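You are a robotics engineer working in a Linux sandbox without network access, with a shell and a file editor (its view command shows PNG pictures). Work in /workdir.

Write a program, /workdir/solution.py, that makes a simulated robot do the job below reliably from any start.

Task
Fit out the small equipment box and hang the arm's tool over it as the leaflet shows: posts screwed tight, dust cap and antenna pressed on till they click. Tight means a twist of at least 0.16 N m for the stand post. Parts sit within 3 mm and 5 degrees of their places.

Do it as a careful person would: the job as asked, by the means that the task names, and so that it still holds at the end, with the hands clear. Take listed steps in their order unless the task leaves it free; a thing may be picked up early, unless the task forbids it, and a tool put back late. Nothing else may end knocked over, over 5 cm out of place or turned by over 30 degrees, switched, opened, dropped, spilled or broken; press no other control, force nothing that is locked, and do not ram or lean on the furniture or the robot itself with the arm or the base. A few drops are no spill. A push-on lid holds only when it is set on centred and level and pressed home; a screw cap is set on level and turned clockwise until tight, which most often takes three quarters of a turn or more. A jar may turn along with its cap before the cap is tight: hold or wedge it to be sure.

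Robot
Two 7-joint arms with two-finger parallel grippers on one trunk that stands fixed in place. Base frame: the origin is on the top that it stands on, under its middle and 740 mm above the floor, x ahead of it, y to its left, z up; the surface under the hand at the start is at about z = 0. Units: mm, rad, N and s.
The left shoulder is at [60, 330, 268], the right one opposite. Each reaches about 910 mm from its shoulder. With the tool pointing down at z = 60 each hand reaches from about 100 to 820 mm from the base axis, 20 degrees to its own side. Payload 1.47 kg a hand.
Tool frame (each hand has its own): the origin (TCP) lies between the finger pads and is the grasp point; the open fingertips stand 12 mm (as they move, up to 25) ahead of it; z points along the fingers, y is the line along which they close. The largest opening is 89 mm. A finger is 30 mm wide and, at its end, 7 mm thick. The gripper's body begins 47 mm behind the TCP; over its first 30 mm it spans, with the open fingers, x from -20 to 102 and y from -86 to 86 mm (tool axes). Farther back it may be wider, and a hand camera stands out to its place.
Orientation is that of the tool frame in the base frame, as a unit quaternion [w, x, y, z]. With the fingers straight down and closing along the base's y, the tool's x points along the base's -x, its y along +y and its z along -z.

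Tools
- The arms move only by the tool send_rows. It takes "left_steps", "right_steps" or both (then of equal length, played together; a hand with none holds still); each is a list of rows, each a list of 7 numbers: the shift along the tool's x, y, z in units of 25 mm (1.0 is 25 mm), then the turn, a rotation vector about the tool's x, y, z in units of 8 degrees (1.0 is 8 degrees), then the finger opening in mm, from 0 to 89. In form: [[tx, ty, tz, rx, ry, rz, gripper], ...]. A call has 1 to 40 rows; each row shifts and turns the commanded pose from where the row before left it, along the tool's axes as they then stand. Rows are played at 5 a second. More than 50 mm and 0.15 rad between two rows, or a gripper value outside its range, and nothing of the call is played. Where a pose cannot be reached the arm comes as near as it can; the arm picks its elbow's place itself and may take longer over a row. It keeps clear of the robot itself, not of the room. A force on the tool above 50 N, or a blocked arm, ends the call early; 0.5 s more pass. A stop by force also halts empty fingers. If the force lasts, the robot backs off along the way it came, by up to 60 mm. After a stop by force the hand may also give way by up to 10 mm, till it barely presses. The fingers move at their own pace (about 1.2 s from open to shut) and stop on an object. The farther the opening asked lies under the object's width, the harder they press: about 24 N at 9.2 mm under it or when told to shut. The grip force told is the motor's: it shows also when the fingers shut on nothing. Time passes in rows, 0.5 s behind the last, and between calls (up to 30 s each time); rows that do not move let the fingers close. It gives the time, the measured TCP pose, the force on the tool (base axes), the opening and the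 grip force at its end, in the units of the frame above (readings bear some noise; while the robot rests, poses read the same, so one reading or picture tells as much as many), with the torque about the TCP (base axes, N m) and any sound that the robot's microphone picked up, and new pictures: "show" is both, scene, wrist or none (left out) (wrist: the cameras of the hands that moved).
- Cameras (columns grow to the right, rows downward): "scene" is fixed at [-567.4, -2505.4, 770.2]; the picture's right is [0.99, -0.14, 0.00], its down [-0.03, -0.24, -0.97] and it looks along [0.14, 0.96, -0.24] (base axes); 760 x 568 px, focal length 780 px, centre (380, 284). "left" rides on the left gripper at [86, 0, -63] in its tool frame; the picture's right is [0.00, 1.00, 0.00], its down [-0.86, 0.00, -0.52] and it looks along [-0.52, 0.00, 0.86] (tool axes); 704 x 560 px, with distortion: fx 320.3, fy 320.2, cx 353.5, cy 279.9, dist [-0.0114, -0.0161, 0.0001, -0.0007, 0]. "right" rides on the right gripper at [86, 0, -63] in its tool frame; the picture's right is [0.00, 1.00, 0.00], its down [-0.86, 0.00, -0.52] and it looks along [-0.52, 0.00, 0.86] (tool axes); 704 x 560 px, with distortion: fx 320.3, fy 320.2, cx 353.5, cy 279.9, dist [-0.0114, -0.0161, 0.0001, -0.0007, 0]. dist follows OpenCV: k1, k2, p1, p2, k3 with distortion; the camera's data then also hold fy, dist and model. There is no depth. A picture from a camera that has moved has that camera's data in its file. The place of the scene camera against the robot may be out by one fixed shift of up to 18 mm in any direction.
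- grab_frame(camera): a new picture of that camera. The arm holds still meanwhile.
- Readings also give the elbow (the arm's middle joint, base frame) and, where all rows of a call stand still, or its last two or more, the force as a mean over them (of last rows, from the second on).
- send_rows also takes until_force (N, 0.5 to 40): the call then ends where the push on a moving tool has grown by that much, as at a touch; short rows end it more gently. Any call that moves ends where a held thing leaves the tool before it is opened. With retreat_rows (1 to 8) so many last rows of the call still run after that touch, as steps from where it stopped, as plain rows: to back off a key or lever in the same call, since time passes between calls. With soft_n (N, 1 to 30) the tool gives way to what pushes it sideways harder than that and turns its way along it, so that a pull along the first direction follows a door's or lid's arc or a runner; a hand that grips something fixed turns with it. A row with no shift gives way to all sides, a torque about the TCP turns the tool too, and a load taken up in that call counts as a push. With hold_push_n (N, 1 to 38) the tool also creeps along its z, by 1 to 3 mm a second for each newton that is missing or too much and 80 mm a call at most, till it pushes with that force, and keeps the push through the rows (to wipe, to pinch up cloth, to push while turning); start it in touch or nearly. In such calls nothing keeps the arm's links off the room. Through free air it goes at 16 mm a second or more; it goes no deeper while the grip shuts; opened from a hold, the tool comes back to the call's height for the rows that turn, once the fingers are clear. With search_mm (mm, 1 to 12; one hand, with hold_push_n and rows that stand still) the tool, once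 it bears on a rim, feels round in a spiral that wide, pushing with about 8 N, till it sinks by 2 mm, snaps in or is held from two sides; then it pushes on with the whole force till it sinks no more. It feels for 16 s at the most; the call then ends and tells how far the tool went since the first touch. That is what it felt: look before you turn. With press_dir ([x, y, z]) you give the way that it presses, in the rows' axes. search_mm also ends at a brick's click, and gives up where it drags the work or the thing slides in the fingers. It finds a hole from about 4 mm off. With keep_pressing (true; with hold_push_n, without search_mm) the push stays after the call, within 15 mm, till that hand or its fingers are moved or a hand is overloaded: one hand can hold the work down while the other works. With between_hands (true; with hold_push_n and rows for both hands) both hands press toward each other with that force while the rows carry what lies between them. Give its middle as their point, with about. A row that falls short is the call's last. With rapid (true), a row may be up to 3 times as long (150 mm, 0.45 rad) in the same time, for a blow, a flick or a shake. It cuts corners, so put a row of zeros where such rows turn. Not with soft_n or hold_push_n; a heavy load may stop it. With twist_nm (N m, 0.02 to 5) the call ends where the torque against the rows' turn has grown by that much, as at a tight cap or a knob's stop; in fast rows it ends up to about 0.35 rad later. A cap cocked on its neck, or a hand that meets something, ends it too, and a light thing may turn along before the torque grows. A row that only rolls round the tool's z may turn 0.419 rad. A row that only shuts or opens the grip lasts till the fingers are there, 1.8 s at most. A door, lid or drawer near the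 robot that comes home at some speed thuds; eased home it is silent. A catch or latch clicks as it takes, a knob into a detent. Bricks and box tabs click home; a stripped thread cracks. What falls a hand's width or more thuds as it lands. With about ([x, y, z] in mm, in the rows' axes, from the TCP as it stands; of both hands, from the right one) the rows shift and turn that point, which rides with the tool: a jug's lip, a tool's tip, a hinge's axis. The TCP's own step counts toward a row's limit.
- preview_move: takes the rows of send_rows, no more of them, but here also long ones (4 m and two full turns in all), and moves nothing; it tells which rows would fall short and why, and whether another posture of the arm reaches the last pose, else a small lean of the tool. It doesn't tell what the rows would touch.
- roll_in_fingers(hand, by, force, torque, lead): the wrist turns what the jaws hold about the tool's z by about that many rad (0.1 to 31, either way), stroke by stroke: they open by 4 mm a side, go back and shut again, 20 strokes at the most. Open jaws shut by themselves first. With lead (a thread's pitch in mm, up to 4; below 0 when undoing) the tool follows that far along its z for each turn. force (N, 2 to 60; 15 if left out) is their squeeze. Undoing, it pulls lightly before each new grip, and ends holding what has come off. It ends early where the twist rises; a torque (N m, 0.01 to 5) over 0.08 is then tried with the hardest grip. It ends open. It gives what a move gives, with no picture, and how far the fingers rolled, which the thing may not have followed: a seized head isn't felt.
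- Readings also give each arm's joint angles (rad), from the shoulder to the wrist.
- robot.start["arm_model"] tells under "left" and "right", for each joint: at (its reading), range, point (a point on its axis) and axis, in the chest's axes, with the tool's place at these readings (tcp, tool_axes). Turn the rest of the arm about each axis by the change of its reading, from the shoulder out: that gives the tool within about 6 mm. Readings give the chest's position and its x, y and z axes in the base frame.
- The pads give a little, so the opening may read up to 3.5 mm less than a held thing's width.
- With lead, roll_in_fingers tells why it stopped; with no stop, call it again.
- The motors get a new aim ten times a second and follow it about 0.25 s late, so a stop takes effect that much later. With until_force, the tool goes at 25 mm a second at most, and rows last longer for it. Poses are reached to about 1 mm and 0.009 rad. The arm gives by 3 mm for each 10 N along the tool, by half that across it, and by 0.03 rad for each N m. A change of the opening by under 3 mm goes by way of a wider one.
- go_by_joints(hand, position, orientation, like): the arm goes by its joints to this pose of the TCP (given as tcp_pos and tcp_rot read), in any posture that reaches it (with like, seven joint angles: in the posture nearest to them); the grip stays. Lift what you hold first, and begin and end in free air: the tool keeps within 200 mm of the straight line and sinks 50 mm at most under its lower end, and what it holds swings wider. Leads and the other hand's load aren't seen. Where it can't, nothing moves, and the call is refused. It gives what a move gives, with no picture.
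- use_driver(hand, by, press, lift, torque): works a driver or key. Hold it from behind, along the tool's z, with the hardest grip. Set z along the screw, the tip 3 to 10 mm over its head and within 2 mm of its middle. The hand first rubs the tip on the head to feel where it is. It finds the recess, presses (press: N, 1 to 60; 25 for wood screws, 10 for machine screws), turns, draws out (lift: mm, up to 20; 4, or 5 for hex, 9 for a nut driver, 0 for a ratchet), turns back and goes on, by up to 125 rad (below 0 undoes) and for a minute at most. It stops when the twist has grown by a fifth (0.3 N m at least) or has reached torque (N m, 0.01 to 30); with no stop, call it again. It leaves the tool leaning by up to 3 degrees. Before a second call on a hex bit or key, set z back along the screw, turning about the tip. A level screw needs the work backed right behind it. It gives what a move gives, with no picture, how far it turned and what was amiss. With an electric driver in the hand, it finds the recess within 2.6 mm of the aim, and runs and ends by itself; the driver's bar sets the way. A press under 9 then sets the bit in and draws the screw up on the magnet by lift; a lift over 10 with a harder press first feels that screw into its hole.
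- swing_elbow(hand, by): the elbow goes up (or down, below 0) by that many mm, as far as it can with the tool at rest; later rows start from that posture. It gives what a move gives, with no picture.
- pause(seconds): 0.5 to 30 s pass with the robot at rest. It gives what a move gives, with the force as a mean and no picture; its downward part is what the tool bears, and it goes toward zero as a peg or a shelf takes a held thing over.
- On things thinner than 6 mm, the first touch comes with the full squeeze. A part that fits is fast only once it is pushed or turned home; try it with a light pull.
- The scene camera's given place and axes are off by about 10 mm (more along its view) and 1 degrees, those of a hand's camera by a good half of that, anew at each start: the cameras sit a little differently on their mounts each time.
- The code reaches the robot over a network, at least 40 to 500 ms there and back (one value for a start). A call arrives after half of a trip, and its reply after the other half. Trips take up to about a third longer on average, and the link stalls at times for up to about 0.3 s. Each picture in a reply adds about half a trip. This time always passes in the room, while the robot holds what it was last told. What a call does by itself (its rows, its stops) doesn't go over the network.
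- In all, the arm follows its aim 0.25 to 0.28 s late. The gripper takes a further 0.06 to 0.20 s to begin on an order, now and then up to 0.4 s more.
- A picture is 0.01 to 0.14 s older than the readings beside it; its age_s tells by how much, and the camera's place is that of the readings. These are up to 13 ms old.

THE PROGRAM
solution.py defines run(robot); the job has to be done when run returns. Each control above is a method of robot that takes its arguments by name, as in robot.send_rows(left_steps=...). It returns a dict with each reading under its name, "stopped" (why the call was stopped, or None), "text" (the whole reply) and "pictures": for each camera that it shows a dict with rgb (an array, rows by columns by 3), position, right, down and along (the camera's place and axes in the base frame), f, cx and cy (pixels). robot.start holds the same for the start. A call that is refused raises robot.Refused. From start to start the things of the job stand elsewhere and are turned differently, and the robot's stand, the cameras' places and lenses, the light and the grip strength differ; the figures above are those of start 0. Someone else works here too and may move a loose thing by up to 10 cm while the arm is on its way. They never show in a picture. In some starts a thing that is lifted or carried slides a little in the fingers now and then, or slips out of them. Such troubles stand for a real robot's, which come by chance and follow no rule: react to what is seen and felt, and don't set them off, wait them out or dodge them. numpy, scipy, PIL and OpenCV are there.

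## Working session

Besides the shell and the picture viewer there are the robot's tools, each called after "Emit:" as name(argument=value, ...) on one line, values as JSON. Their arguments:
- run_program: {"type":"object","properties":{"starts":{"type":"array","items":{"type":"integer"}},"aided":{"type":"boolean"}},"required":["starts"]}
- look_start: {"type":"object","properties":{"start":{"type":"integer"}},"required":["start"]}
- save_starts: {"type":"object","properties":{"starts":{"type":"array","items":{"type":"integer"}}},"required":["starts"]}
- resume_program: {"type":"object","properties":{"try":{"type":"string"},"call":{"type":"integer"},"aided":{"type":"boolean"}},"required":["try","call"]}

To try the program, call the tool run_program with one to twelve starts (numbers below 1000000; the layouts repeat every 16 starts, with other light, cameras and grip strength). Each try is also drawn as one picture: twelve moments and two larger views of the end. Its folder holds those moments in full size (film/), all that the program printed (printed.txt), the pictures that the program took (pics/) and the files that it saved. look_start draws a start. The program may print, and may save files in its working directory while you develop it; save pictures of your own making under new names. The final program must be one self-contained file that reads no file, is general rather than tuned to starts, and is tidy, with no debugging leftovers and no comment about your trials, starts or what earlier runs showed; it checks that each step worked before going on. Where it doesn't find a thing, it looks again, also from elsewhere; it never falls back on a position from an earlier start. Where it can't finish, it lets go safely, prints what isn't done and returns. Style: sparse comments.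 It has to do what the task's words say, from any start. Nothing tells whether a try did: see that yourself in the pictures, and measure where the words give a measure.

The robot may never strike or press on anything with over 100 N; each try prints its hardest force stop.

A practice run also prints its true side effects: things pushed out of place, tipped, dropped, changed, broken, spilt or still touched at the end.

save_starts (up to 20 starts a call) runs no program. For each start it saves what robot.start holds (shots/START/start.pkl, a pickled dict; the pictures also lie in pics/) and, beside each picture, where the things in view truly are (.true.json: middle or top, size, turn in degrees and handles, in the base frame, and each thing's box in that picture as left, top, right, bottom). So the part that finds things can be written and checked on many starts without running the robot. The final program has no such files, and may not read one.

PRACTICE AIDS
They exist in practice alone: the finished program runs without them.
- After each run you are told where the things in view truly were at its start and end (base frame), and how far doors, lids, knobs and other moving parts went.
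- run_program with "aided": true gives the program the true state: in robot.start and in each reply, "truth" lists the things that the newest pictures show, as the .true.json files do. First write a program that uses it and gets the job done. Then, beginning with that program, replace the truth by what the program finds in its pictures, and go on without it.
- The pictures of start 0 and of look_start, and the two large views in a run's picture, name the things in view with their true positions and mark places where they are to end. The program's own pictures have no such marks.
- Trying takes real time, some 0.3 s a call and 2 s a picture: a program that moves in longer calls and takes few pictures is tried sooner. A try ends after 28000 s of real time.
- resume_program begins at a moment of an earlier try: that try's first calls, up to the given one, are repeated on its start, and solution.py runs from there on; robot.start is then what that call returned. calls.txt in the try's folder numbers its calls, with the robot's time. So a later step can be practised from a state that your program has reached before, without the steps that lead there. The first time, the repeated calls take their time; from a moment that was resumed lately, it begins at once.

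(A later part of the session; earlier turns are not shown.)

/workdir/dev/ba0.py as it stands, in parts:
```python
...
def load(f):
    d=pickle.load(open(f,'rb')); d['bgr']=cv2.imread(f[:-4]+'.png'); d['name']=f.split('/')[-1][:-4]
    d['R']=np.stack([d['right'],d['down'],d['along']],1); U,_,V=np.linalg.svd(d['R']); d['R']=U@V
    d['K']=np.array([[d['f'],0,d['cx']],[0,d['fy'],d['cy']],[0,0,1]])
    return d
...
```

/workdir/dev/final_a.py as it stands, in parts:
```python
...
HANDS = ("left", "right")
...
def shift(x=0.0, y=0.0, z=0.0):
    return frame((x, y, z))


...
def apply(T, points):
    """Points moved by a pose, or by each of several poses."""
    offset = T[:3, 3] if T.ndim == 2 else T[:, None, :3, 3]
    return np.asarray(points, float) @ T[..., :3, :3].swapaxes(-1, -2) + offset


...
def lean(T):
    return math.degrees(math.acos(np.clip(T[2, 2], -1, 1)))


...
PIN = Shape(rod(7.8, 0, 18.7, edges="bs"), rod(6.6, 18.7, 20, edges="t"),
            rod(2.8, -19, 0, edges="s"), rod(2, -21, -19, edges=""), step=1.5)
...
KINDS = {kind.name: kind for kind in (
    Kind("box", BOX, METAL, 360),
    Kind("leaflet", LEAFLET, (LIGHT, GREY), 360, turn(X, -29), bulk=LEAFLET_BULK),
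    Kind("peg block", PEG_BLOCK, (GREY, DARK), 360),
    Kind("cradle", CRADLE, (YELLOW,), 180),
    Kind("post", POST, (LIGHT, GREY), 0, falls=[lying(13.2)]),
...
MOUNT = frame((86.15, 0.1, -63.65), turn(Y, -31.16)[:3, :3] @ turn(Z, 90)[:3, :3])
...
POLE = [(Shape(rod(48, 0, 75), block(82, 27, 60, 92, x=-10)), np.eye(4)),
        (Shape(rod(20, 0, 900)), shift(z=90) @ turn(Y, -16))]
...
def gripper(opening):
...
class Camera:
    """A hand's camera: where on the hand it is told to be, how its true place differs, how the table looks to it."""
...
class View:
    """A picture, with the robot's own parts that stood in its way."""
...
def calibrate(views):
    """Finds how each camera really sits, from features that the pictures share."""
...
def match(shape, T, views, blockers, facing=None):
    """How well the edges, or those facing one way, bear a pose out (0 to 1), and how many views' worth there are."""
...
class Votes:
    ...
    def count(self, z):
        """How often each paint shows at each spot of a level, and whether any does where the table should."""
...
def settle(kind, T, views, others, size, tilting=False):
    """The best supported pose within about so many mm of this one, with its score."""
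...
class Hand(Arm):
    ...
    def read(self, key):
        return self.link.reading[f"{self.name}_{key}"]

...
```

Emit:
run_program(starts=[1008,1009,1010,1011,1012,1013,1014,1015,1016,1017,1018,1019])

```text
start 1008: the program ran to its end; ended at 847 s after 377 calls; force stops 0; side effects: none; picture: runs/035_start1008/film.png
truly, at the start (base frame, mm): small round nest middle [206.0, 51.0, 27.0], turned -157.0 degrees; small oblong nest middle [196.0, -168.0, 27.0], turned -98.0 degrees; red lock pin middle [260.0, -417.0, 8.0], turned 78.0 degrees; red lock pin middle [193.0, -300.0, 8.0], turned 92.0 degrees; tool bridge middle [364.0, 141.0, 6.0], turned -9.0 degrees; yellow dust cap middle [552.0, 174.0, 10.0], turned 166.0 degrees; stub antenna middle [403.0, -354.0, 77.0], turned -98.0 degrees; stand post middle [458.0, -322.0, 88.0], turned -98.0 degrees; stand post middle [447.0, -401.0, 88.0], turned -98.0 degrees; peg block middle [403.0, -354.0, 19.0], turned -98.0 degrees; small equipment box middle [360.0, -90.0, 50.0], turned -90.0 degrees; transit cradle middle [340.0, 270.0, 53.0], turned -90.0 degrees; tool stand leaflet middle [621.0, -88.0, 133.0], turned -87.0 degrees
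truly, at the end (base frame, mm): small round nest middle [311.0, 8.0, 97.0], turned -142.0 degrees; small oblong nest middle [310.0, -179.0, 97.0], turned -90.0 degrees; red lock pin middle [397.0, -46.0, 195.0], turned 74.0 degrees; red lock pin middle [397.0, -135.0, 195.0], turned -163.0 degrees; tool bridge middle [397.0, -90.0, 181.0], turned -90.0 degrees; gripper tool middle [397.0, -90.0, 158.0], turned -90.0 degrees; yellow dust cap middle [302.0, -82.0, 98.0], turned 1.0 degrees; stub antenna middle [430.0, -223.0, 127.0], turned -106.0 degrees; stand post middle [396.0, -175.0, 132.0], turned -64.0 degrees; stand post middle [396.0, -5.0, 132.0], turned -40.0 degrees; peg block middle [403.0, -354.0, 19.0], turned -98.0 degrees; transit cradle middle [340.0, 270.0, 53.0], turned -90.0 degrees
The box is fitted out and the tool hangs over it.

start 1009: the program ran to its end; ended at 891 s after 373 calls; force stops 0; side effects: none; picture: runs/035_start1009/film.png
truly, at the start (base frame, mm): small round nest middle [148.0, -176.0, 27.0], turned 56.0 degrees; small oblong nest middle [363.0, -519.0, 27.0], turned 55.0 degrees; red lock pin middle [195.0, -249.0, 8.0], turned 88.0 degrees; red lock pin middle [494.0, -355.0, 8.0], turned 18.0 degrees; tool bridge middle [345.0, 152.0, 6.0], turned -2.0 degrees; gripper tool middle [73.0, 141.0, 65.0], turned -110.0 degrees; yellow dust cap middle [203.0, 232.0, 10.0], turned -68.0 degrees; stub antenna middle [290.0, -369.0, 77.0], turned -101.0 degrees; stand post middle [347.0, -339.0, 88.0], turned -101.0 degrees; stand post middle [332.0, -418.0, 88.0], turned -101.0 degrees; small equipment box middle [360.0, -90.0, 50.0], turned -90.0 degrees; peg block middle [290.0, -369.0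, 19.0], turned -101.0 degrees; tool stand leaflet middle [609.0, -52.0, 133.0], turned -97.0 degrees; transit cradle middle [340.0, 270.0, 53.0], turned -90.0 degrees
truly, at the end (base frame, mm): small round nest middle [310.0, 8.0, 97.0], turned 101.0 degrees; small oblong nest middle [310.0, -178.0, 97.0], turned -90.0 degrees; tool bridge middle [396.0, -89.0, 181.0], turned -90.0 degrees; gripper tool middle [396.0, -89.0, 158.0], turned -90.0 degrees; yellow dust cap middle [302.0, -82.0, 98.0], turned -7.0 degrees; stub antenna middle [430.0, -223.0, 127.0], turned -75.0 degrees; stand post middle [396.0, -175.0, 132.0], turned -35.0 degrees; stand post middle [396.0, -5.0, 132.0], turned -40.0 degrees; peg block middle [290.0, -369.0, 19.0], turned -101.0 degrees; transit cradle middle [340.0, 270.0, 53.0], turned -90.0 degrees
The box is fitted out and the tool hangs over it.

start 1010: the program ran to its end; ended at 747 s after 341 calls; force stops 0; side effects: none; picture: runs/035_start1010/film.png
truly, at the start (base frame, mm): small round nest middle [506.0, 354.0, 27.0], turned -13.0 degrees; small oblong nest middle [209.0, 37.0, 27.0], turned -53.0 degrees; red lock pin middle [270.0, -239.0, 8.0], turned -159.0 degrees; red lock pin middle [385.0, -338.0, 8.0], turned -32.0 degrees; tool bridge middle [404.0, 268.0, 6.0], turned -4.0 degrees; gripper tool middle [95.0, 214.0, 65.0], turned -41.0 degrees; yellow dust cap middle [131.0, 100.0, 10.0], turned 44.0 degrees; stub antenna middle [431.0, -210.0, 77.0], turned -89.0 degrees; stand post middle [480.0, -169.0, 88.0], turned -89.0 degrees; stand post middle [481.0, -249.0, 88.0], turned -89.0 degrees; transit cradle middle [340.0, 420.0, 53.0], turned -90.0 degrees; peg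 block middle [431.0, -210.0, 19.0], turned -89.0 degrees; small equipment box middle [360.0, 60.0, 50.0], turned -90.0 degrees; tool stand leaflet middle [638.0, 44.0, 133.0], turned -90.0 degrees
truly, at the end (base frame, mm): small round nest middle [310.0, 158.0, 97.0], turned -59.0 degrees; small oblong nest middle [310.0, -28.0, 97.0], turned -90.0 degrees; red lock pin middle [395.0, 105.0, 195.0], turned -20.0 degrees; red lock pin middle [395.0, 14.0, 195.0], turned -175.0 degrees; tool bridge middle [396.0, 59.0, 181.0], turned -90.0 degrees; gripper tool middle [395.0, 59.0, 158.0], turned 90.0 degrees; yellow dust cap middle [302.0, 68.0, 98.0], turned 73.0 degrees; stub antenna middle [430.0, -73.0, 127.0], turned -28.0 degrees; stand post middle [396.0, -25.0, 132.0], turned -49.0 degrees; stand post middle [396.0, 145.0, 132.0], turned -35.0 degrees; transit cradle middle [340.0, 420.0, 53.0], turned -90.0 degrees
The box is fitted out and the tool hangs over it.

start 1011: the program ran to its end; ended at 981 s after 398 calls; force stops 0; side effects: none; picture: runs/035_start1011/film.png
truly, at the start (base frame, mm): small round nest middle [511.0, 203.0, 27.0], turned 33.0 degrees; small oblong nest middle [206.0, -189.0, 27.0], turned 145.0 degrees; red lock pin middle [472.0, -307.0, 8.0], turned -134.0 degrees; red lock pin middle [539.0, -367.0, 8.0], turned -138.0 degrees; tool bridge middle [332.0, 134.0, 6.0], turned -11.0 degrees; gripper tool middle [143.0, 188.0, 65.0], turned -103.0 degrees; yellow dust cap middle [119.0, -91.0, 10.0], turned 98.0 degrees; stub antenna middle [301.0, -390.0, 77.0], turned -85.0 degrees; stand post middle [347.0, -345.0, 88.0], turned -85.0 degrees; stand post middle [355.0, -425.0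, 88.0], turned -85.0 degrees; small equipment box middle [360.0, -90.0, 50.0], turned -90.0 degrees; transit cradle middle [340.0, 270.0, 53.0], turned -90.0 degrees; tool stand leaflet middle [618.0, -85.0, 133.0], turned -87.0 degrees; peg block middle [301.0, -390.0, 19.0], turned -85.0 degrees
truly, at the end (base frame, mm): small round nest middle [310.0, 8.0, 97.0], turned 4.0 degrees; small oblong nest middle [310.0, -178.0, 97.0], turned 90.0 degrees; red lock pin middle [396.0, -134.0, 195.0], turned -167.0 degrees; red lock pin middle [396.0, -44.0, 195.0], turned -42.0 degrees; tool bridge middle [395.0, -89.0, 181.0], turned -90.0 degrees; gripper tool middle [396.0, -89.0, 158.0], turned 90.0 degrees; yellow dust cap middle [302.0, -82.0, 98.0], turned 165.0 degrees; stub antenna middle [430.0, -223.0, 127.0], turned -60.0 degrees; stand post middle [396.0, -175.0, 132.0], turned -25.0 degrees; stand post middle [396.0, -5.0, 132.0], turned -10.0 degrees; peg block middle [301.0, -390.0, 19.0], turned -85.0 degrees; transit cradle middle [340.0, 270.0, 53.0], turned -90.0 degrees
The box is fitted out and the tool hangs over it.

start 1012: the program ran to its end; ended at 853 s after 334 calls; force stops 0; side effects: none; picture: runs/035_start1012/film.png
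truly, at the start (base frame, mm): small round nest middle [210.0, 74.0, 27.0], turned 19.0 degrees; small oblong nest middle [168.0, -191.0, 27.0], turned 93.0 degrees; red lock pin middle [220.0, -121.0, 8.0], turned -107.0 degrees; tool bridge middle [399.0, 345.0, 6.0], turned 1.0 degrees; gripper tool middle [89.0, 465.0, 65.0], turned 6.0 degrees; yellow dust cap middle [169.0, 167.0, 10.0], turned 120.0 degrees; stub antenna middle [377.0, -214.0, 77.0], turned -113.0 degrees; stand post middle [438.0, -196.0, 88.0], turned -113.0 degrees; stand post middle [408.0, -270.0, 88.0], turned -113.0 degrees; small equipment box middle [360.0, 110.0, 50.0], turned -90.0 degrees; transit cradle middle [340.0, 470.0, 53.0], turned -90.0 degrees; tool stand leaflet middle [629.0, 92.0, 133.0], turned -91.0 degrees; peg block middle [377.0, -214.0, 19.0], turned -113.0 degrees
truly, at the end (base frame, mm): small round nest middle [310.0, 208.0, 97.0], turned 79.0 degrees; small oblong nest middle [310.0, 22.0, 97.0], turned -90.0 degrees; red lock pin middle [397.0, 65.0, 195.0], turned 180.0 degrees; red lock pin middle [397.0, 155.0, 195.0], turned -38.0 degrees; tool bridge middle [396.0, 109.0, 181.0], turned -90.0 degrees; gripper tool middle [397.0, 110.0, 158.0], turned -90.0 degrees; yellow dust cap middle [302.0, 118.0, 98.0], turned 164.0 degrees; stub antenna middle [430.0, -23.0, 127.0], turned -59.0 degrees; stand post middle [396.0, 25.0, 132.0], turned -79.0 degrees; stand post middle [396.0, 195.0, 132.0], turned -55.0 degrees; transit cradle middle [340.0, 470.0, 53.0], turned -90.0 degrees
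The box is fitted out and the tool hangs over it.

start 1013: the program ran to its end; ended at 789 s after 342 calls; force stops 0; side effects: none; picture: runs/035_start1013/film.png
truly, at the start (base frame, mm): small round nest middle [161.0, 97.0, 27.0], turned 148.0 degrees; small oblong nest middle [156.0, -51.0, 27.0], turned 33.0 degrees; red lock pin middle [216.0, -171.0, 8.0], turned -177.0 degrees; red lock pin middle [122.0, -164.0, 8.0], turned 25.0 degrees; tool bridge middle [312.0, 313.0, 6.0], turned -1.0 degrees; gripper tool middle [197.0, 481.0, 65.0], turned 132.0 degrees; yellow dust cap middle [211.0, 190.0, 10.0], turned -92.0 degrees; stub antenna middle [340.0, -185.0, 77.0], turned -60.0 degrees; stand post middle [364.0, -125.0, 88.0], turned -60.0 degrees; stand post middle [404.0, -195.0, 88.0], turned -60.0 degrees; small equipment box middle [360.0, 110.0, 50.0], turned -90.0 degrees; transit cradle middle [340.0, 470.0, 53.0], turned -90.0 degrees; tool stand leaflet middle [613.0, 61.0, 133.0], turned -90.0 degrees; peg block middle [340.0, -185.0, 19.0], turned -60.0 degrees
truly, at the end (base frame, mm): small round nest middle [310.0, 208.0, 97.0], turned 134.0 degrees; small oblong nest middle [310.0, 22.0, 97.0], turned -90.0 degrees; red lock pin middle [396.0, 65.0, 195.0], turned -180.0 degrees; red lock pin middle [396.0, 155.0, 195.0], turned -19.0 degrees; tool bridge middle [396.0, 109.0, 181.0], turned -90.0 degrees; gripper tool middle [396.0, 110.0, 158.0], turned 90.0 degrees; yellow dust cap middle [302.0, 118.0, 98.0], turned 28.0 degrees; stub antenna middle [430.0, -23.0, 127.0], turned -45.0 degrees; stand post middle [396.0, 195.0, 132.0], turned -10.0 degrees; stand post middle [396.0, 25.0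, 132.0], turned -19.0 degrees; transit cradle middle [340.0, 470.0, 53.0], turned -90.0 degrees
The box is fitted out and the tool hangs over it.

start 1014: the program ran to its end; ended at 1046 s after 406 calls; force stops 0; side effects: none; picture: runs/035_start1014/film.png
truly, at the start (base frame, mm): small round nest middle [7.0, 226.0, 27.0], turned 57.0 degrees; small oblong nest middle [30.0, -150.0, 27.0], turned 104.0 degrees; red lock pin middle [274.0, -321.0, 8.0], turned 49.0 degrees; tool bridge middle [312.0, 223.0, 6.0], turned -2.0 degrees; gripper tool middle [331.0, 363.0, 39.0], turned -38.0 degrees; yellow dust cap middle [68.0, 153.0, 10.0], turned -160.0 degrees; stub antenna middle [312.0, -258.0, 77.0], turned -110.0 degrees; stand post middle [373.0, -237.0, 88.0], turned -110.0 degrees; stand post middle [346.0, -312.0, 88.0], turned -110.0 degrees; tool stand leaflet middle [530.0, 2.0, 133.0], turned -90.0 degrees; small equipment box middle [260.0, 10.0, 50.0], turned -90.0 degrees; transit cradle middle [219.0, 372.0, 53.0], turned -125.0 degrees; peg block middle [312.0, -258.0, 19.0], turned -110.0 degrees
truly, at the end (base frame, mm): small round nest middle [210.0, 108.0, 97.0], turned 88.0 degrees; small oblong nest middle [210.0, -78.0, 97.0], turned 90.0 degrees; red lock pin middle [296.0, -35.0, 195.0], turned -169.0 degrees; red lock pin middle [296.0, 54.0, 195.0], turned -17.0 degrees; tool bridge middle [296.0, 9.0, 181.0], turned -90.0 degrees; gripper tool middle [296.0, 9.0, 158.0], turned 90.0 degrees; yellow dust cap middle [202.0, 18.0, 98.0], turned -176.0 degrees; stub antenna middle [330.0, -123.0, 127.0], turned -105.0 degrees; stand post middle [296.0, 95.0, 132.0], turned -55.0 degrees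; stand post middle [296.0, -75.0, 132.0], turned -39.0 degrees; transit cradle middle [219.0, 372.0, 53.0], turned -125.0 degrees
The box is fitted out and the tool hangs over it.

start 1015: the program ran to its end; ended at 787 s after 358 calls; force stops 0; side effects: none; picture: runs/035_start1015/film.png
truly, at the start (base frame, mm): small round nest middle [202.0, 131.0, 27.0], turned -56.0 degrees; small oblong nest middle [204.0, -211.0, 27.0], turned 41.0 degrees; red lock pin middle [412.0, -369.0, 8.0], turned -138.0 degrees; red lock pin middle [161.0, -25.0, 8.0], turned -14.0 degrees; tool bridge middle [391.0, 253.0, 6.0], turned 1.0 degrees; gripper tool middle [204.0, 426.0, 65.0], turned -106.0 degrees; yellow dust cap middle [102.0, 229.0, 10.0], turned 122.0 degrees; stub antenna middle [392.0, -246.0, 77.0], turned -96.0 degrees; stand post middle [446.0, -212.0, 88.0], turned -96.0 degrees; stand post middle [437.0, -291.0, 88.0], turned -96.0 degrees; transit cradle middle [340.0, 370.0, 53.0], turned -90.0 degrees; peg block middle [392.0, -246.0, 19.0], turned -96.0 degrees; small equipment box middle [360.0, 10.0, 50.0], turned -90.0 degrees; tool stand leaflet middle [604.0, -43.0, 133.0], turned -84.0 degrees
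truly, at the end (base frame, mm): small round nest middle [310.0, 108.0, 97.0], turned -11.0 degrees; small oblong nest middle [310.0, -77.0, 97.0], turned 90.0 degrees; red lock pin middle [396.0, -34.0, 195.0], turned -173.0 degrees; red lock pin middle [396.0, 56.0, 195.0], turned -31.0 degrees; tool bridge middle [395.0, 11.0, 181.0], turned -90.0 degrees; gripper tool middle [396.0, 11.0, 158.0], turned -90.0 degrees; yellow dust cap middle [302.0, 18.0, 98.0], turned 78.0 degrees; stub antenna middle [430.0, -123.0, 127.0], turned -120.0 degrees; stand post middle [396.0, -75.0, 132.0], turned -85.0 degrees; stand post middle [396.0, 95.0, 132.0], turned -49.0 degrees; transit cradle middle [340.0, 370.0, 53.0], turned -90.0 degrees
The box is fitted out and the tool hangs over it.

start 1016: the program ran to its end; ended at 773 s after 380 calls; force stops 0; side effects: none; picture: runs/035_start1016/film.png
truly, at the start (base frame, mm): small round nest middle [173.0, -138.0, 27.0], turned 132.0 degrees; small oblong nest middle [190.0, -371.0, 27.0], turned 60.0 degrees; red lock pin middle [35.0, -111.0, 8.0], turned -66.0 degrees; red lock pin middle [491.0, -209.0, 8.0], turned 121.0 degrees; tool bridge middle [348.0, 251.0, 6.0], turned -2.0 degrees; gripper tool middle [217.0, 420.0, 65.0], turned -101.0 degrees; yellow dust cap middle [132.0, 100.0, 10.0], turned -84.0 degrees; stub antenna middle [361.0, -235.0, 77.0], turned -80.0 degrees; stand post middle [404.0, -187.0, 88.0], turned -80.0 degrees; stand post middle [417.0, -266.0, 88.0], turned -80.0 degrees; peg block middle [361.0, -235.0, 19.0], turned -80.0 degrees; small equipment box middle [360.0, 10.0, 50.0], turned -90.0 degrees; tool stand leaflet middle [613.0, 105.0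, 133.0], turned -95.0 degrees; transit cradle middle [340.0, 370.0, 53.0], turned -90.0 degrees
truly, at the end (base frame, mm): small round nest middle [310.0, 108.0, 97.0], turned 71.0 degrees; small oblong nest middle [310.0, -78.0, 97.0], turned -90.0 degrees; red lock pin middle [396.0, -35.0, 195.0], turned 175.0 degrees; red lock pin middle [395.0, 55.0, 195.0], turned -30.0 degrees; tool bridge middle [396.0, 9.0, 181.0], turned -90.0 degrees; gripper tool middle [395.0, 9.0, 158.0], turned 90.0 degrees; yellow dust cap middle [302.0, 18.0, 98.0], turned -70.0 degrees; stub antenna middle [430.0, -123.0, 127.0], turned -120.0 degrees; stand post middle [396.0, -75.0, 132.0], turned -64.0 degrees; stand post middle [396.0, 95.0, 132.0], turned -35.0 degrees; transit cradle middle [340.0, 370.0, 53.0], turned -90.0 degrees
The box is fitted out and the tool hangs over it.

start 1017: the program ran to its end; ended at 844 s after 369 calls; force stops 0; side effects: none; picture: runs/035_start1017/film.png
truly, at the start (base frame, mm): small round nest middle [183.0, -73.0, 27.0], turned 9.0 degrees; small oblong nest middle [522.0, -452.0, 27.0], turned 30.0 degrees; red lock pin middle [209.0, -559.0, 8.0], turned 134.0 degrees; red lock pin middle [184.0, -230.0, 8.0], turned 70.0 degrees; tool bridge middle [400.0, 40.0, 6.0], turned -6.0 degrees; gripper tool middle [115.0, 98.0, 65.0], turned 110.0 degrees; yellow dust cap middle [200.0, 161.0, 10.0], turned 44.0 degrees; stub antenna middle [361.0, -489.0, 77.0], turned -65.0 degrees; stand post middle [389.0, -432.0, 88.0], turned -65.0 degrees; stand post middle [423.0, -504.0, 88.0], turned -65.0 degrees; peg block middle [361.0, -489.0, 19.0], turned -65.0 degrees; small equipment box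 middle [360.0, -190.0, 50.0], turned -90.0 degrees; transit cradle middle [340.0, 170.0, 53.0], turned -90.0 degrees; tool stand leaflet middle [631.0, -181.0, 133.0], turned -89.0 degrees
truly, at the end (base frame, mm): small round nest middle [310.0, -92.0, 97.0], turned 9.0 degrees; small oblong nest middle [310.0, -278.0, 97.0], turned 90.0 degrees; red lock pin middle [397.0, -235.0, 195.0], turned -178.0 degrees; red lock pin middle [396.0, -146.0, 195.0], turned 35.0 degrees; tool bridge middle [396.0, -190.0, 181.0], turned -90.0 degrees; gripper tool middle [397.0, -190.0, 158.0], turned -90.0 degrees; yellow dust cap middle [302.0, -182.0, 98.0], turned 104.0 degrees; stub antenna middle [430.0, -323.0, 127.0], turned -45.0 degrees; stand post middle [396.0, -105.0, 132.0], turned -4.0 degrees; stand post middle [396.0, -275.0, 132.0], turned -19.0 degrees; peg block middle [361.0, -489.0, 19.0], turned -65.0 degrees
The box is fitted out and the tool hangs over it.

start 1018: the program ran to its end; ended at 914 s after 415 calls; force stops 0; side effects: none; picture: runs/035_start1018/film.png
truly, at the start (base frame, mm): small round nest middle [151.0, 29.0, 27.0], turned 139.0 degrees; small oblong nest middle [188.0, -257.0, 27.0], turned 32.0 degrees; red lock pin middle [444.0, -365.0, 8.0], turned -171.0 degrees; red lock pin middle [496.0, -42.0, 8.0], turned -39.0 degrees; tool bridge middle [376.0, 210.0, 6.0], turned 1.0 degrees; gripper tool middle [208.0, 259.0, 65.0], turned 74.0 degrees; yellow dust cap middle [499.0, 408.0, 10.0], turned 110.0 degrees; stub antenna middle [376.0, -241.0, 77.0], turned -83.0 degrees; stand post middle [421.0, -196.0, 88.0], turned -83.0 degrees; stand post middle [431.0, -275.0, 88.0],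 turned -83.0 degrees; transit cradle middle [340.0, 370.0, 53.0], turned -90.0 degrees; peg block middle [376.0, -241.0, 19.0], turned -83.0 degrees; small equipment box middle [360.0, 10.0, 50.0], turned -90.0 degrees; tool stand leaflet middle [634.0, 10.0, 133.0], turned -90.0 degrees
truly, at the end (base frame, mm): small round nest middle [311.0, 108.0, 97.0], turned 124.0 degrees; small oblong nest middle [310.0, -78.0, 97.0], turned -90.0 degrees; red lock pin middle [397.0, 54.0, 195.0], turned -9.0 degrees; red lock pin middle [397.0, -36.0, 195.0], turned -165.0 degrees; tool bridge middle [397.0, 9.0, 181.0], turned -90.0 degrees; gripper tool middle [397.0, 9.0, 158.0], turned -90.0 degrees; yellow dust cap middle [302.0, 18.0, 98.0], turned 6.0 degrees; stub antenna middle [430.0, -123.0, 127.0], turned -120.0 degrees; stand post middle [396.0, -75.0, 132.0], turned -64.0 degrees; stand post middle [396.0, 95.0, 132.0], turned -42.0 degrees; transit cradle middle [340.0, 370.0, 53.0], turned -90.0 degrees
The box is fitted out and the tool hangs over it.

start 1019: the program ran to its end; ended at 1167 s after 524 calls; force stops 0; side effects: none; picture: runs/035_start1019/film.png
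truly, at the start (base frame, mm): small round nest middle [126.0, 18.0, 27.0], turned -109.0 degrees; small oblong nest middle [44.0, -197.0, 27.0], turned -107.0 degrees; red lock pin middle [139.0, -68.0, 8.0], turned 78.0 degrees; red lock pin middle [135.0, -116.0, 8.0], turned -69.0 degrees; tool bridge middle [397.0, 273.0, 6.0], turned 90.0 degrees; gripper tool middle [185.0, 329.0, 65.0], turned -90.0 degrees; yellow dust cap middle [124.0, 151.0, 10.0], turned -134.0 degrees; stub antenna middle [298.0, -287.0, 77.0], turned -87.0 degrees; stand post middle [346.0, -244.0, 88.0], turned -87.0 degrees; stand post middle [350.0, -324.0, 88.0], turned -87.0 degrees; tool stand leaflet middle [547.0, -97.0, 133.0], turned -94.0 degrees; small equipment box middle [310.0, -40.0, 50.0], turned -90.0 degrees; peg block middle [298.0, -287.0, 19.0], turned -87.0 degrees; transit cradle middle [290.0, 320.0, 53.0], turned -90.0 degrees
truly, at the end (base frame, mm): small round nest middle [260.0, 58.0, 97.0], turned -94.0 degrees; small oblong nest middle [260.0, -128.0, 97.0], turned -90.0 degrees; red lock pin middle [347.0, -85.0, 195.0], turned -168.0 degrees; red lock pin middle [347.0, 5.0, 195.0], turned -40.0 degrees; tool bridge middle [347.0, -40.0, 181.0], turned -90.0 degrees; gripper tool middle [347.0, -40.0, 158.0], turned 90.0 degrees; yellow dust cap middle [252.0, -32.0, 98.0], turned 16.0 degrees; stub antenna middle [380.0, -173.0, 127.0], turned -75.0 degrees; stand post middle [346.0, 45.0, 132.0], turned -70.0 degrees; stand post middle [346.0, -125.0, 132.0], turned -34.0 degrees; transit cradle middle [290.0, 320.0, 53.0], turned -90.0 degrees
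The box is fitted out and the tool hangs over it.
```

```bash
cd /workdir && ls runs/035_start1009 && head -c 600 runs/035_start1009/calls.txt; echo; grep -n -i "roll_in\|twist\|heard\|left the tool" runs/035_start1009/calls.txt | cut -c1-260 | head -30
```

```text
calls.txt
film
film.png
pics
printed.txt
solution.py
1 1.4 s send_rows
2 2.9 s send_rows
3 3.3 s grab_frame
4 3.9 s grab_frame
5 7.2 s go_by_joints
6 9.8 s go_by_joints
7 10.1 s grab_frame
8 13.4 s go_by_joints
9 13.8 s grab_frame
10 16.2 s go_by_joints
11 16.6 s grab_frame
12 18.0 s go_by_joints
13 20.1 s go_by_joints
14 21.4 s go_by_joints
15 21.7 s grab_frame
16 23.2 s go_by_joints
17 26.8 s go_by_joints
18 28.1 s go_by_joints
19 28.5 s grab_frame
20 30.3 s go_by_joints
21 33.1 s go_by_joints
22 35.2 s go_by_joints
23 36.9 s go_by_joints
24 38.3 s go_by_joints
25 38.7 s grab_frame
26 40.4 s go_by_joints
27 44.6 s go_by_joints
28 45.9 s go_by_
108:108 282.1 s roll_in_fingers
111:111 314.0 s roll_in_fingers
137:137 428.1 s roll_in_fingers
```

View /workdir/runs/035_start1009/film.png

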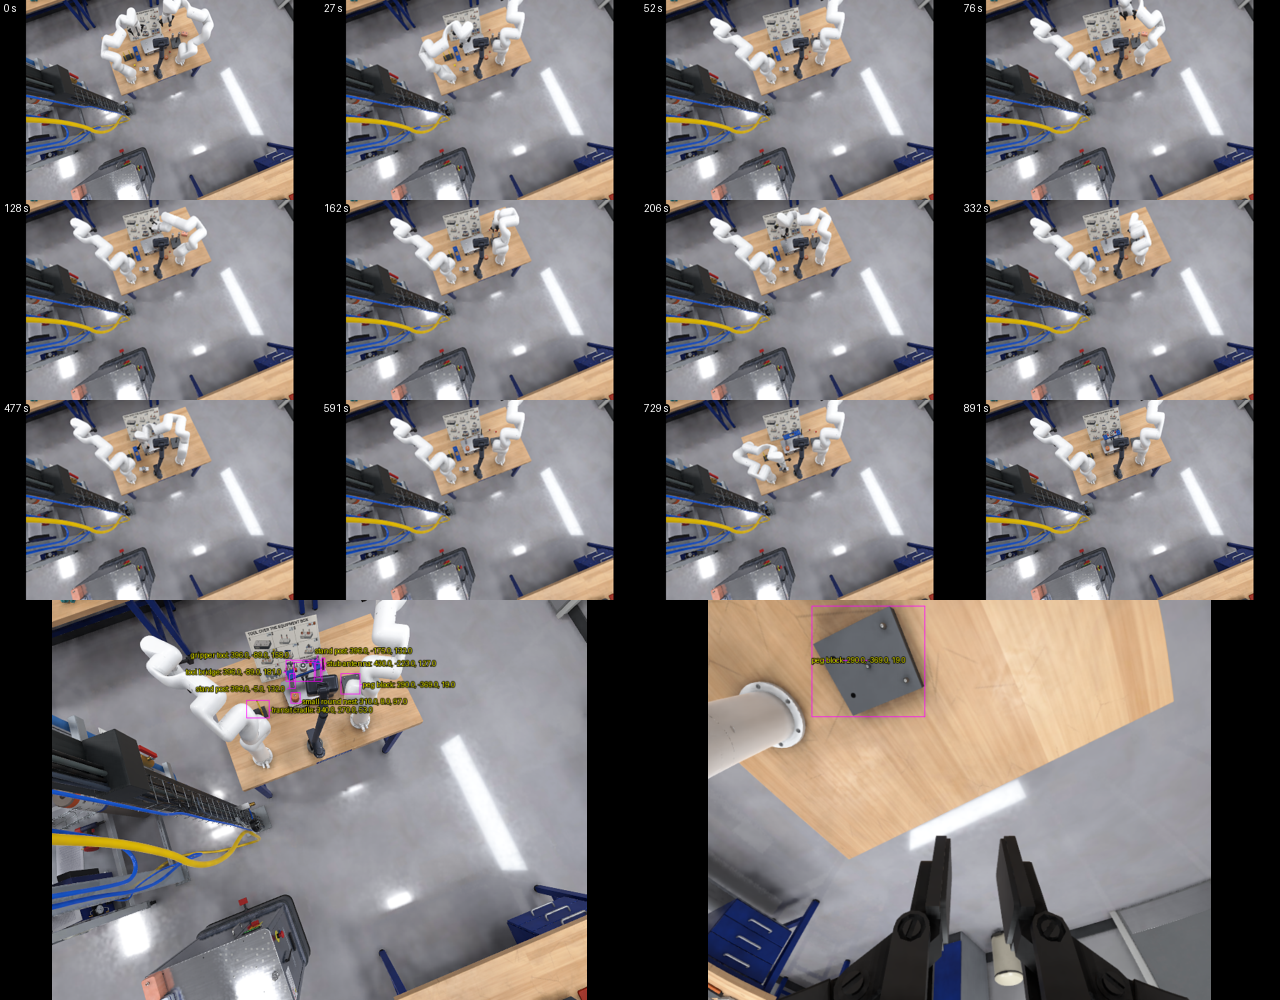

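```bash
cd /workdir && ls runs/035_start1009/pics | tail -6; cat runs/035_start1009/printed.txt | head -5; python3 - <<'E'
import glob,cv2,numpy as np
ims=[]
for d in sorted(glob.glob('runs/035_start*')):
    p=sorted(f for f in glob.glob(d+'/pics/*.png') if 'scene' not in f)
    im=cv2.imread(p[-2]); im=im[60:440,140:564]
    cv2.putText(im,d[-4:]+' '+p[-2].split('/')[-1],(5,18),0,0.6,(0,0,255),2); ims.append(im)
cv2.imwrite('pics/m.png',np.vstack([np.hstack(ims[i:i+4]) for i in (0,4,8)]))
E
for d in runs/035_start*; do echo $d $(ls $d/pics/*.png | wc -l) $(grep -c roll_in $d/calls.txt); done
```

```text
411_right.json
411_right.png
413_right.json
413_right.png
415_right.json
415_right.png
The box is fitted out and the tool hangs over it.
runs/035_start1008 89 3
runs/035_start1009 85 3
runs/035_start1010 87 2
runs/035_start1011 95 4
runs/035_start1012 83 3
runs/035_start1013 79 3
runs/035_start1014 93 4
runs/035_start1015 89 3
runs/035_start1016 83 2
runs/035_start1017 87 2
runs/035_start1018 95 3
runs/035_start1019 128 3
```

View /workdir/pics/m.png

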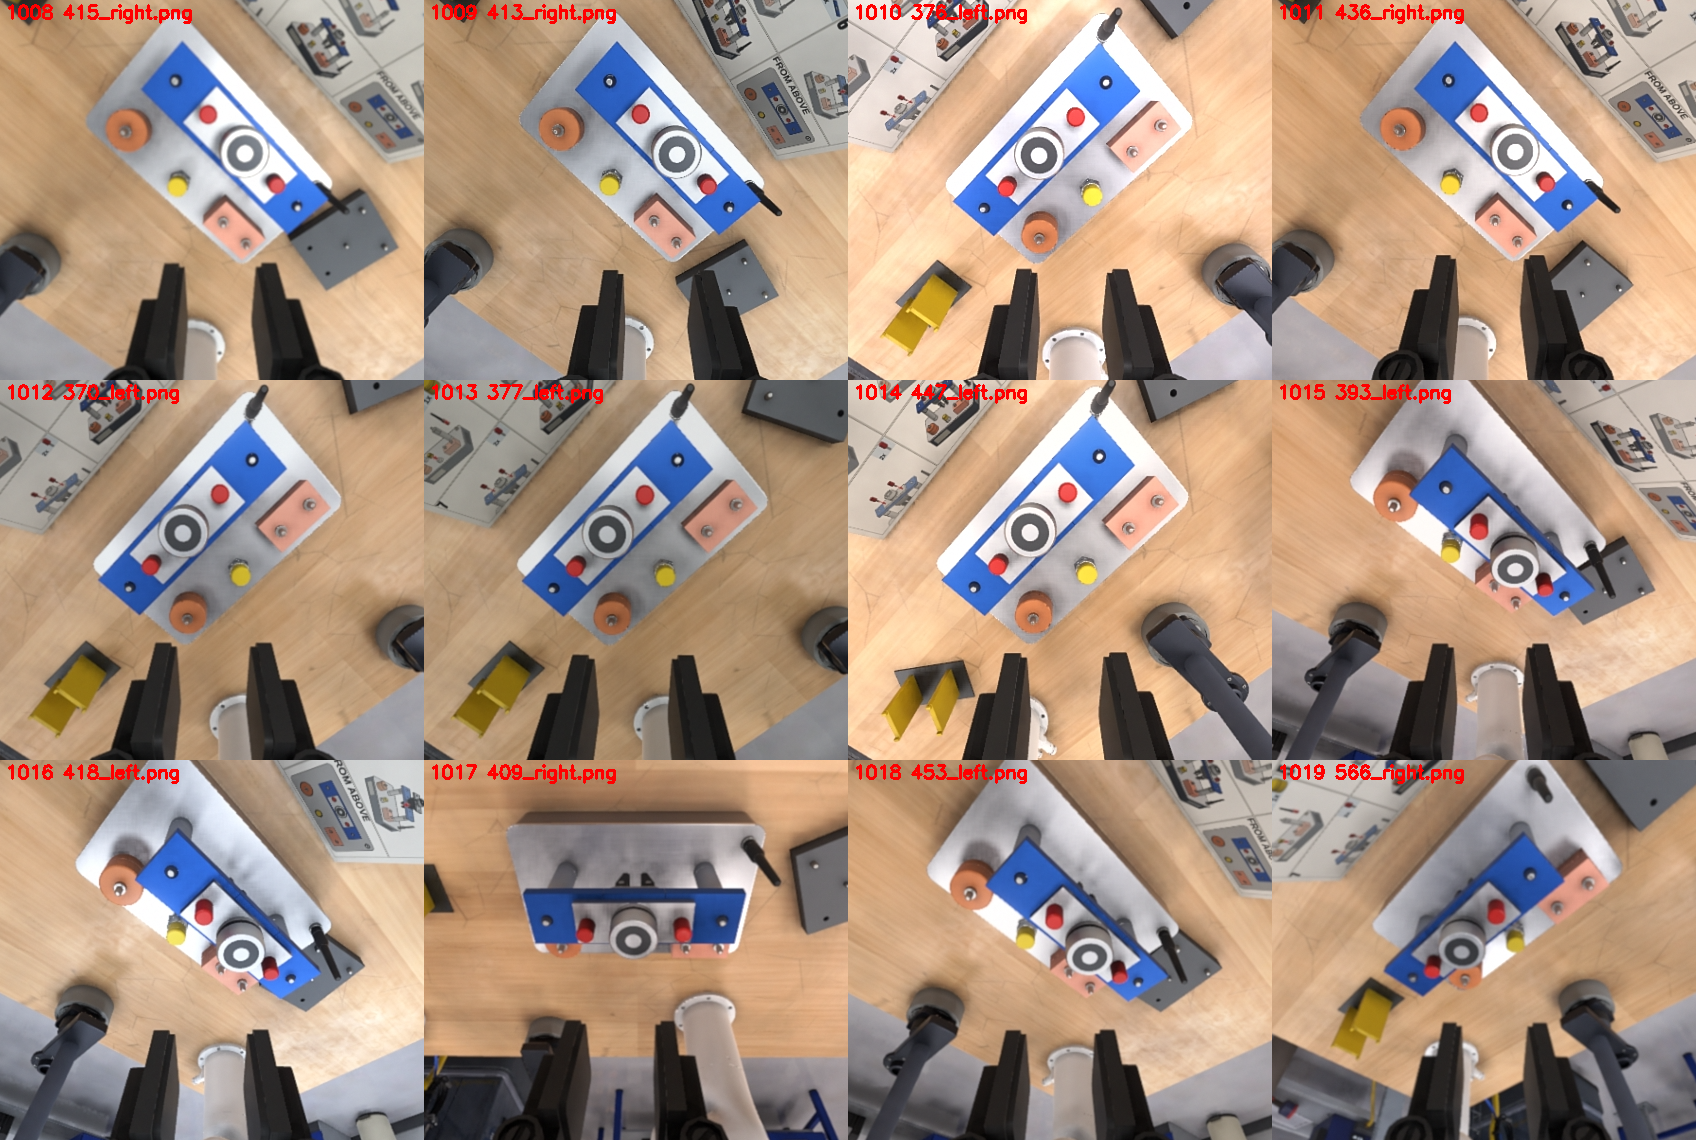

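```bash
cd /workdir && export OMP_NUM_THREADS=1 OPENBLAS_NUM_THREADS=1 && cat runs/035_start1009/pics/413_right.json | head -c 700; echo; python3 - <<'E'
import glob,re
for d in sorted(glob.glob('runs/035_start*')):
    L=[l.split() for l in open(d+'/calls.txt')]
    s=''.join({'send_rows':'s','grab_frame':'G','go_by_joints':'j','roll_in_fingers':'R'}.get(l[3],'?') for l in L)
    print(d[-4:],[(L[m.start()][0],m.group().count('G')) for m in re.finditer(r'(j*G){3,}',s)],len(L))
E
cat > /tmp/meas.py <<'E'
import sys,glob,json
src=open('/workdir/dev/final_a.py').read(); exec(src)
d=glob.glob('/workdir/runs/'+sys.argv[1])[0]
cams={n:Camera() for n in HANDS}; V=[]
for f in sorted(glob.glob(d+'/pics/*.png')):
    n=f.split('_')[-1][:-4]
    if n=='scene' or '/000_' in f: continue
    p=json.load(open(f[:-3]+'json')); p['rgb']=cv2.imread(f)[...,::-1]
    v=View(p,cams[n],POLE); cams[n].places=[MOUNT[:3,3]]; v.robot_parts=POLE+[(gripper(89 if len(V)<16 else 30),v.hand_pose)]; V.append(v)
calibrate(V[2:16])
for xyz in eval(sys.argv[2]):
    for dz in (0,8):
        s,T=settle(KINDS['pin'],shift(*xyz)@shift(z=dz),V[-4:],[],5,True)
        print(round(s,2),apply(T,PIN.middle).round(1),round(lean(T),1))
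E
python3 /tmp/meas.py 035_start1009 "[(396,-45,195),(396,-135,195)]"
```

```text
{"position": [412.4, -38.3, 502.7], "right": [0.7094, -0.7048, -0.0011], "down": [-0.6575, -0.6623, 0.3593], "along": [-0.2539, -0.2542, -0.9333], "f": 320.3, "cx": 353.5, "cy": 279.9, "fy": 320.2, "dist": [-0.0114, -0.0161, 0.0001, -0.0007, 0], "model": "radial", "age_s": 0.027}
1008 [('3', 16), ('93', 3), ('146', 3), ('176', 3), ('187', 3), ('211', 3), ('274', 3), ('304', 3), ('341', 3), ('367', 5)] 377
1009 [('3', 16), ('95', 3), ('126', 3), ('358', 5)] 367
1010 [('3', 16), ('68', 3), ('91', 3), ('122', 3), ('173', 3), ('182', 3), ('205', 3), ('256', 3), ('331', 5)] 341
1011 [('3', 16), ('140', 3), ('168', 3), ('202', 5), ('223', 4), ('348', 3), ('378', 3), ('388', 5)] 398
1012 [('3', 16), ('136', 3), ('164', 3), ('196', 3), ('218', 3), ('229', 3), ('324', 5)] 334
1013 [('3', 16), ('188', 3), ('332', 5)] 342
1014 [('3', 16), ('222', 3), ('246', 3), ('298', 5), ('396', 5)] 406
1015 [('3', 16), ('90', 3), ('118', 3), ('187', 3), ('214', 3), ('242', 3), ('253', 3), ('273', 3), ('302', 3), ('348', 5)] 358
1016 [('3', 16), ('247', 3), ('272', 3), ('280', 3), ('369', 5)] 380
1017 [('3', 16), ('95', 3), ('123', 3), ('208', 3), ('238', 3), ('341', 3), ('359', 5)] 369
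1018 [('3', 16), ('136', 3), ('163', 3), ('213', 3), ('245', 3), ('404', 5)] 415
1019 [('3', 16), ('162', 3), ('195', 5), ('219', 10), ('252', 4), ('313', 3), ('323', 5), ('392', 3), ('420', 3), ('431', 3), ('514', 5)] 524
0.57 [397.3 -43.6 195.4] 3.4
0.57 [397.3 -43.7 195.4] 3.0
0.62 [ 397.2 -133.9  195.4] 3.7
0.61 [ 397.3 -134.   195.4] 4.9
```

```bash
cd /workdir && cat > /tmp/tl.py <<'E'
import glob,cv2,numpy as np,sys
ims=[]
for spec in sys.argv[1:]:
    r,a,b=spec.split(':'); d=glob.glob('runs/*_start'+r)[-1]
    G=[int(l.split()[0]) for l in open(d+'/calls.txt') if 'grab_frame' in l]
    p=sorted(f for f in glob.glob(d+'/pics/*.png') if '/000_' not in f)
    for g,f in zip(G,p):
        if int(a)<=g<=int(b):
            im=cv2.resize(cv2.imread(f),(282,224),interpolation=cv2.INTER_AREA); cv2.putText(im,f'{r} #{g}{f.split("_")[-1][0]}',(3,15),0,0.5,(0,0,255),2); ims.append(im)
while len(ims)%6: ims.append(ims[0]*0)
cv2.imwrite('pics/m.png',np.vstack([np.hstack(ims[i:i+6]) for i in range(0,len(ims),6)]))
E
python3 /tmp/tl.py 1019:178:275 1019:323:335
```

```text
(no output)
```

View /workdir/pics/m.png

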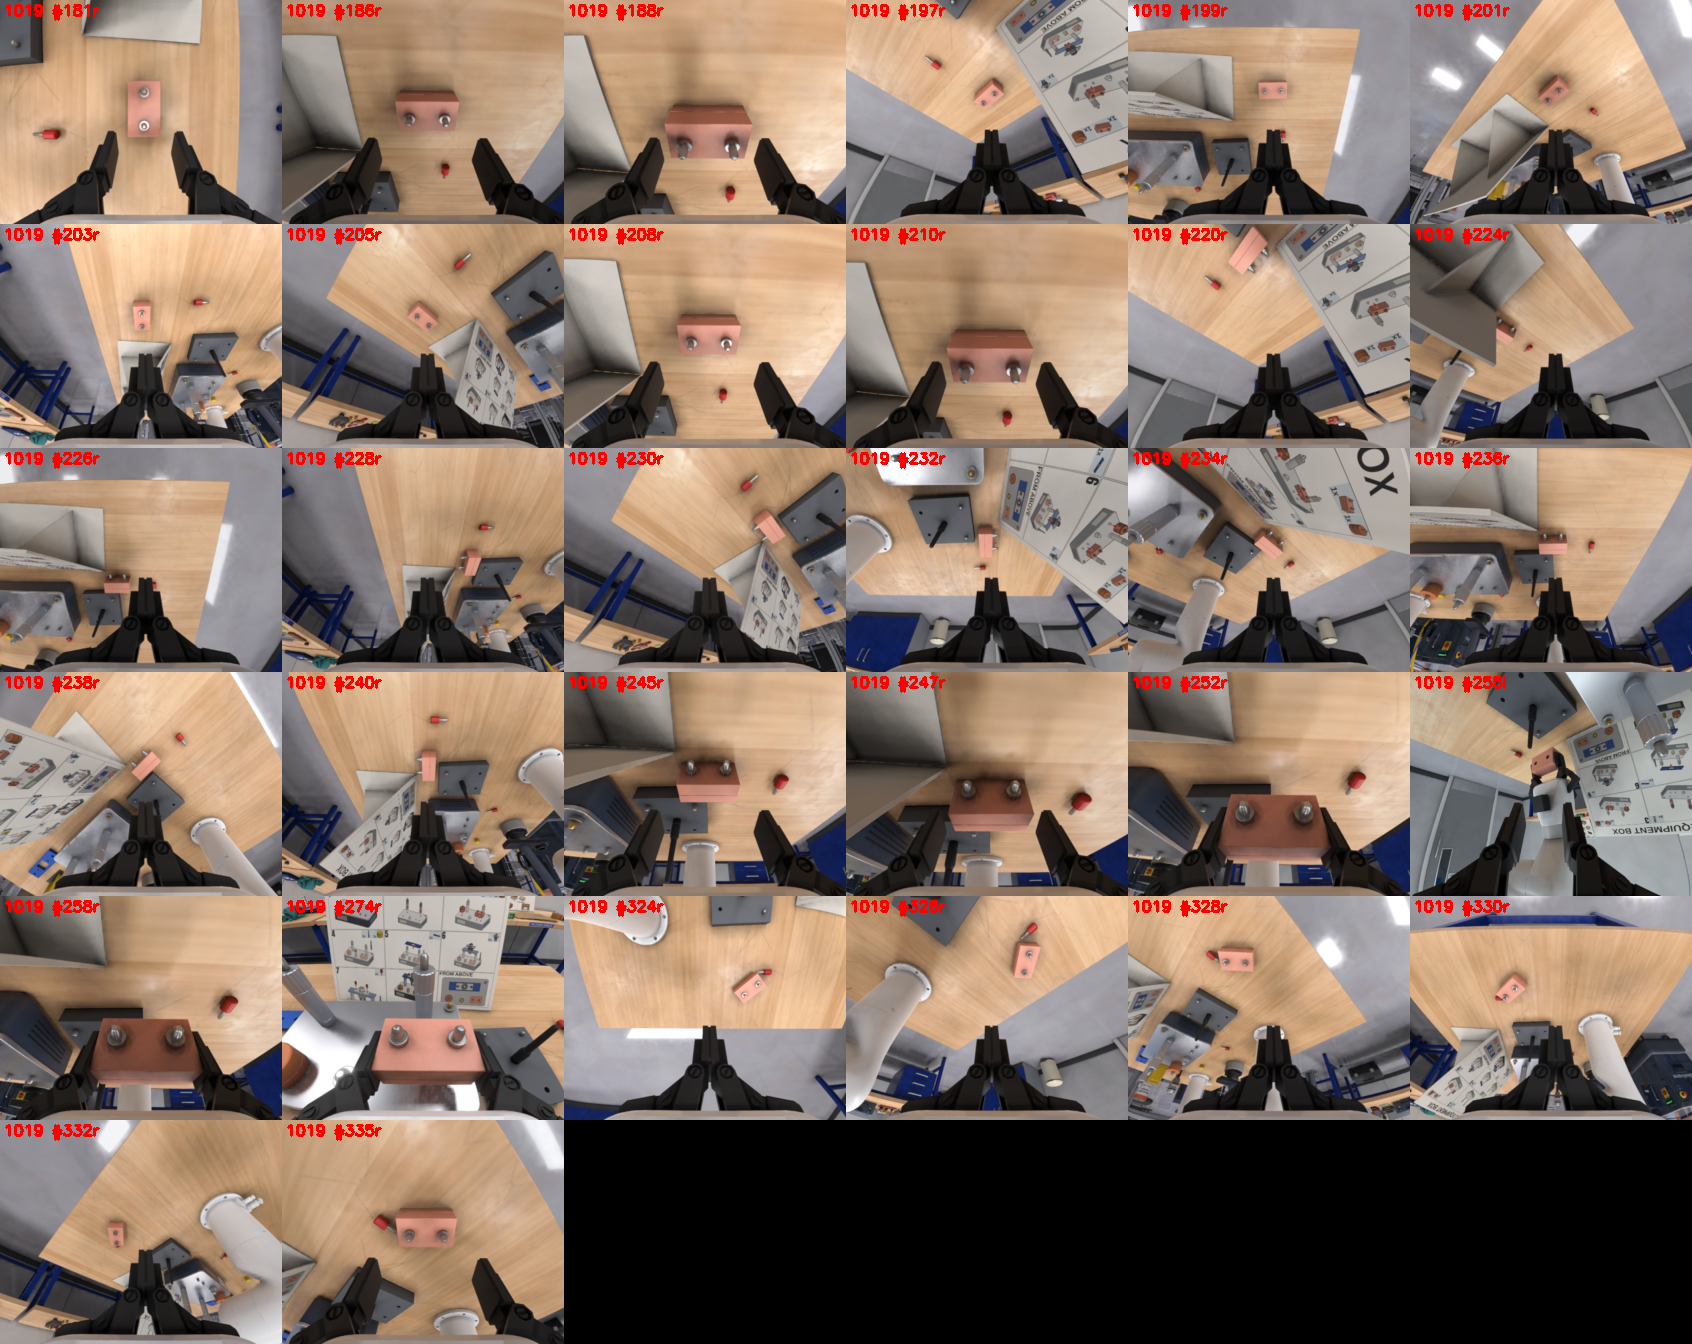

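```bash
cd /workdir && python3 - <<'E'
import glob,re,collections
N=collections.Counter(); S=collections.Counter(); runs=collections.defaultdict(list)
for f in sorted(glob.glob('runs/0[23]*/log.txt')):
    cur=None; inj=False
    for l in open(f):
        m=re.match(r'\+ carry (.*?) \(.* w(\d+) ',l)
        if m: cur=(m[1],int(m[2])); N[cur]+=1; inj=False
        if 'INJECT' in l: inj=True
        if 'TROUBLE' in l and 'slipped out' in l and not inj: S[cur]+=1; runs[f.split('/')[1]].append(cur)
for k in sorted(N):
    if N[k]>3 or S[k]: print(k,N[k],S[k])
for r,v in runs.items(): print(r,v)
E
python3 /tmp/tl.py 1019:275:322 1011:195:232 1014:285:312; sed -n '274,324p' runs/035_start1019/calls.txt | awk '{printf "%s:%s%s ",$1,substr($4,1,2),int($2)}'
```

```text
('antenna', 10) 90 0
('bridge', 56) 50 1
('bridge', 74) 29 1
('cap', 25) 109 2
('oblong nest', 45) 47 1
('oblong nest', 77) 72 5
('pin', 6) 4 0
('pin', 16) 175 3
('pin', 41) 22 3
('post', 26) 209 6
('round nest', 50) 98 2
('tool', 43) 87 9
027_start33 [('round nest', 50)]
027_start44 [('tool', 43), ('tool', 43)]
028_start37 [('oblong nest', 77)]
028_start42 [('oblong nest', 77), ('pin', 16)]
028_start45 [('tool', 43), ('tool', 43)]
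028_start47 [('pin', 41), ('bridge', 74)]
030_start64 [('tool', 43), ('pin', 16)]
030_start66 [('post', 26)]
030_start71 [('oblong nest', 77)]
030_start72 [('round nest', 50), ('cap', 25)]
030_start77 [('post', 26), ('tool', 43), ('tool', 43)]
032_start37 [('tool', 43)]
032_start42 [('oblong nest', 77)]
032_start45 [('tool', 43)]
032_start65 [('post', 26)]
032_start71 [('oblong nest', 77)]
033_start84 [('cap', 25), ('bridge', 56)]
033_start86 [('post', 26), ('pin', 41)]
034_start121 [('post', 26)]
034_start125 [('pin', 16)]
034_start130 [('post', 26)]
034_start134 [('pin', 41), ('oblong nest', 45)]
274:gr721 275:se724 276:gr725 277:se727 278:se728 279:se729 280:se730 281:se731 282:se733 283:go735 284:go736 285:go737 286:go738 287:go739 288:go740 289:go741 290:go743 291:go744 292:go746 293:go747 294:go748 295:go749 296:go750 297:go752 298:gr752 299:se755 300:se757 301:se758 302:se760 303:gr760 304:se781 305:go782 306:gr782 307:se786 308:gr786 309:se788 310:se789 311:se791 312:se794 313:gr794 314:go798 315:go801 316:gr801 317:go804 318:go806 319:gr806 320:go810 321:se811 322:se814 323:go819 324:gr819 
```

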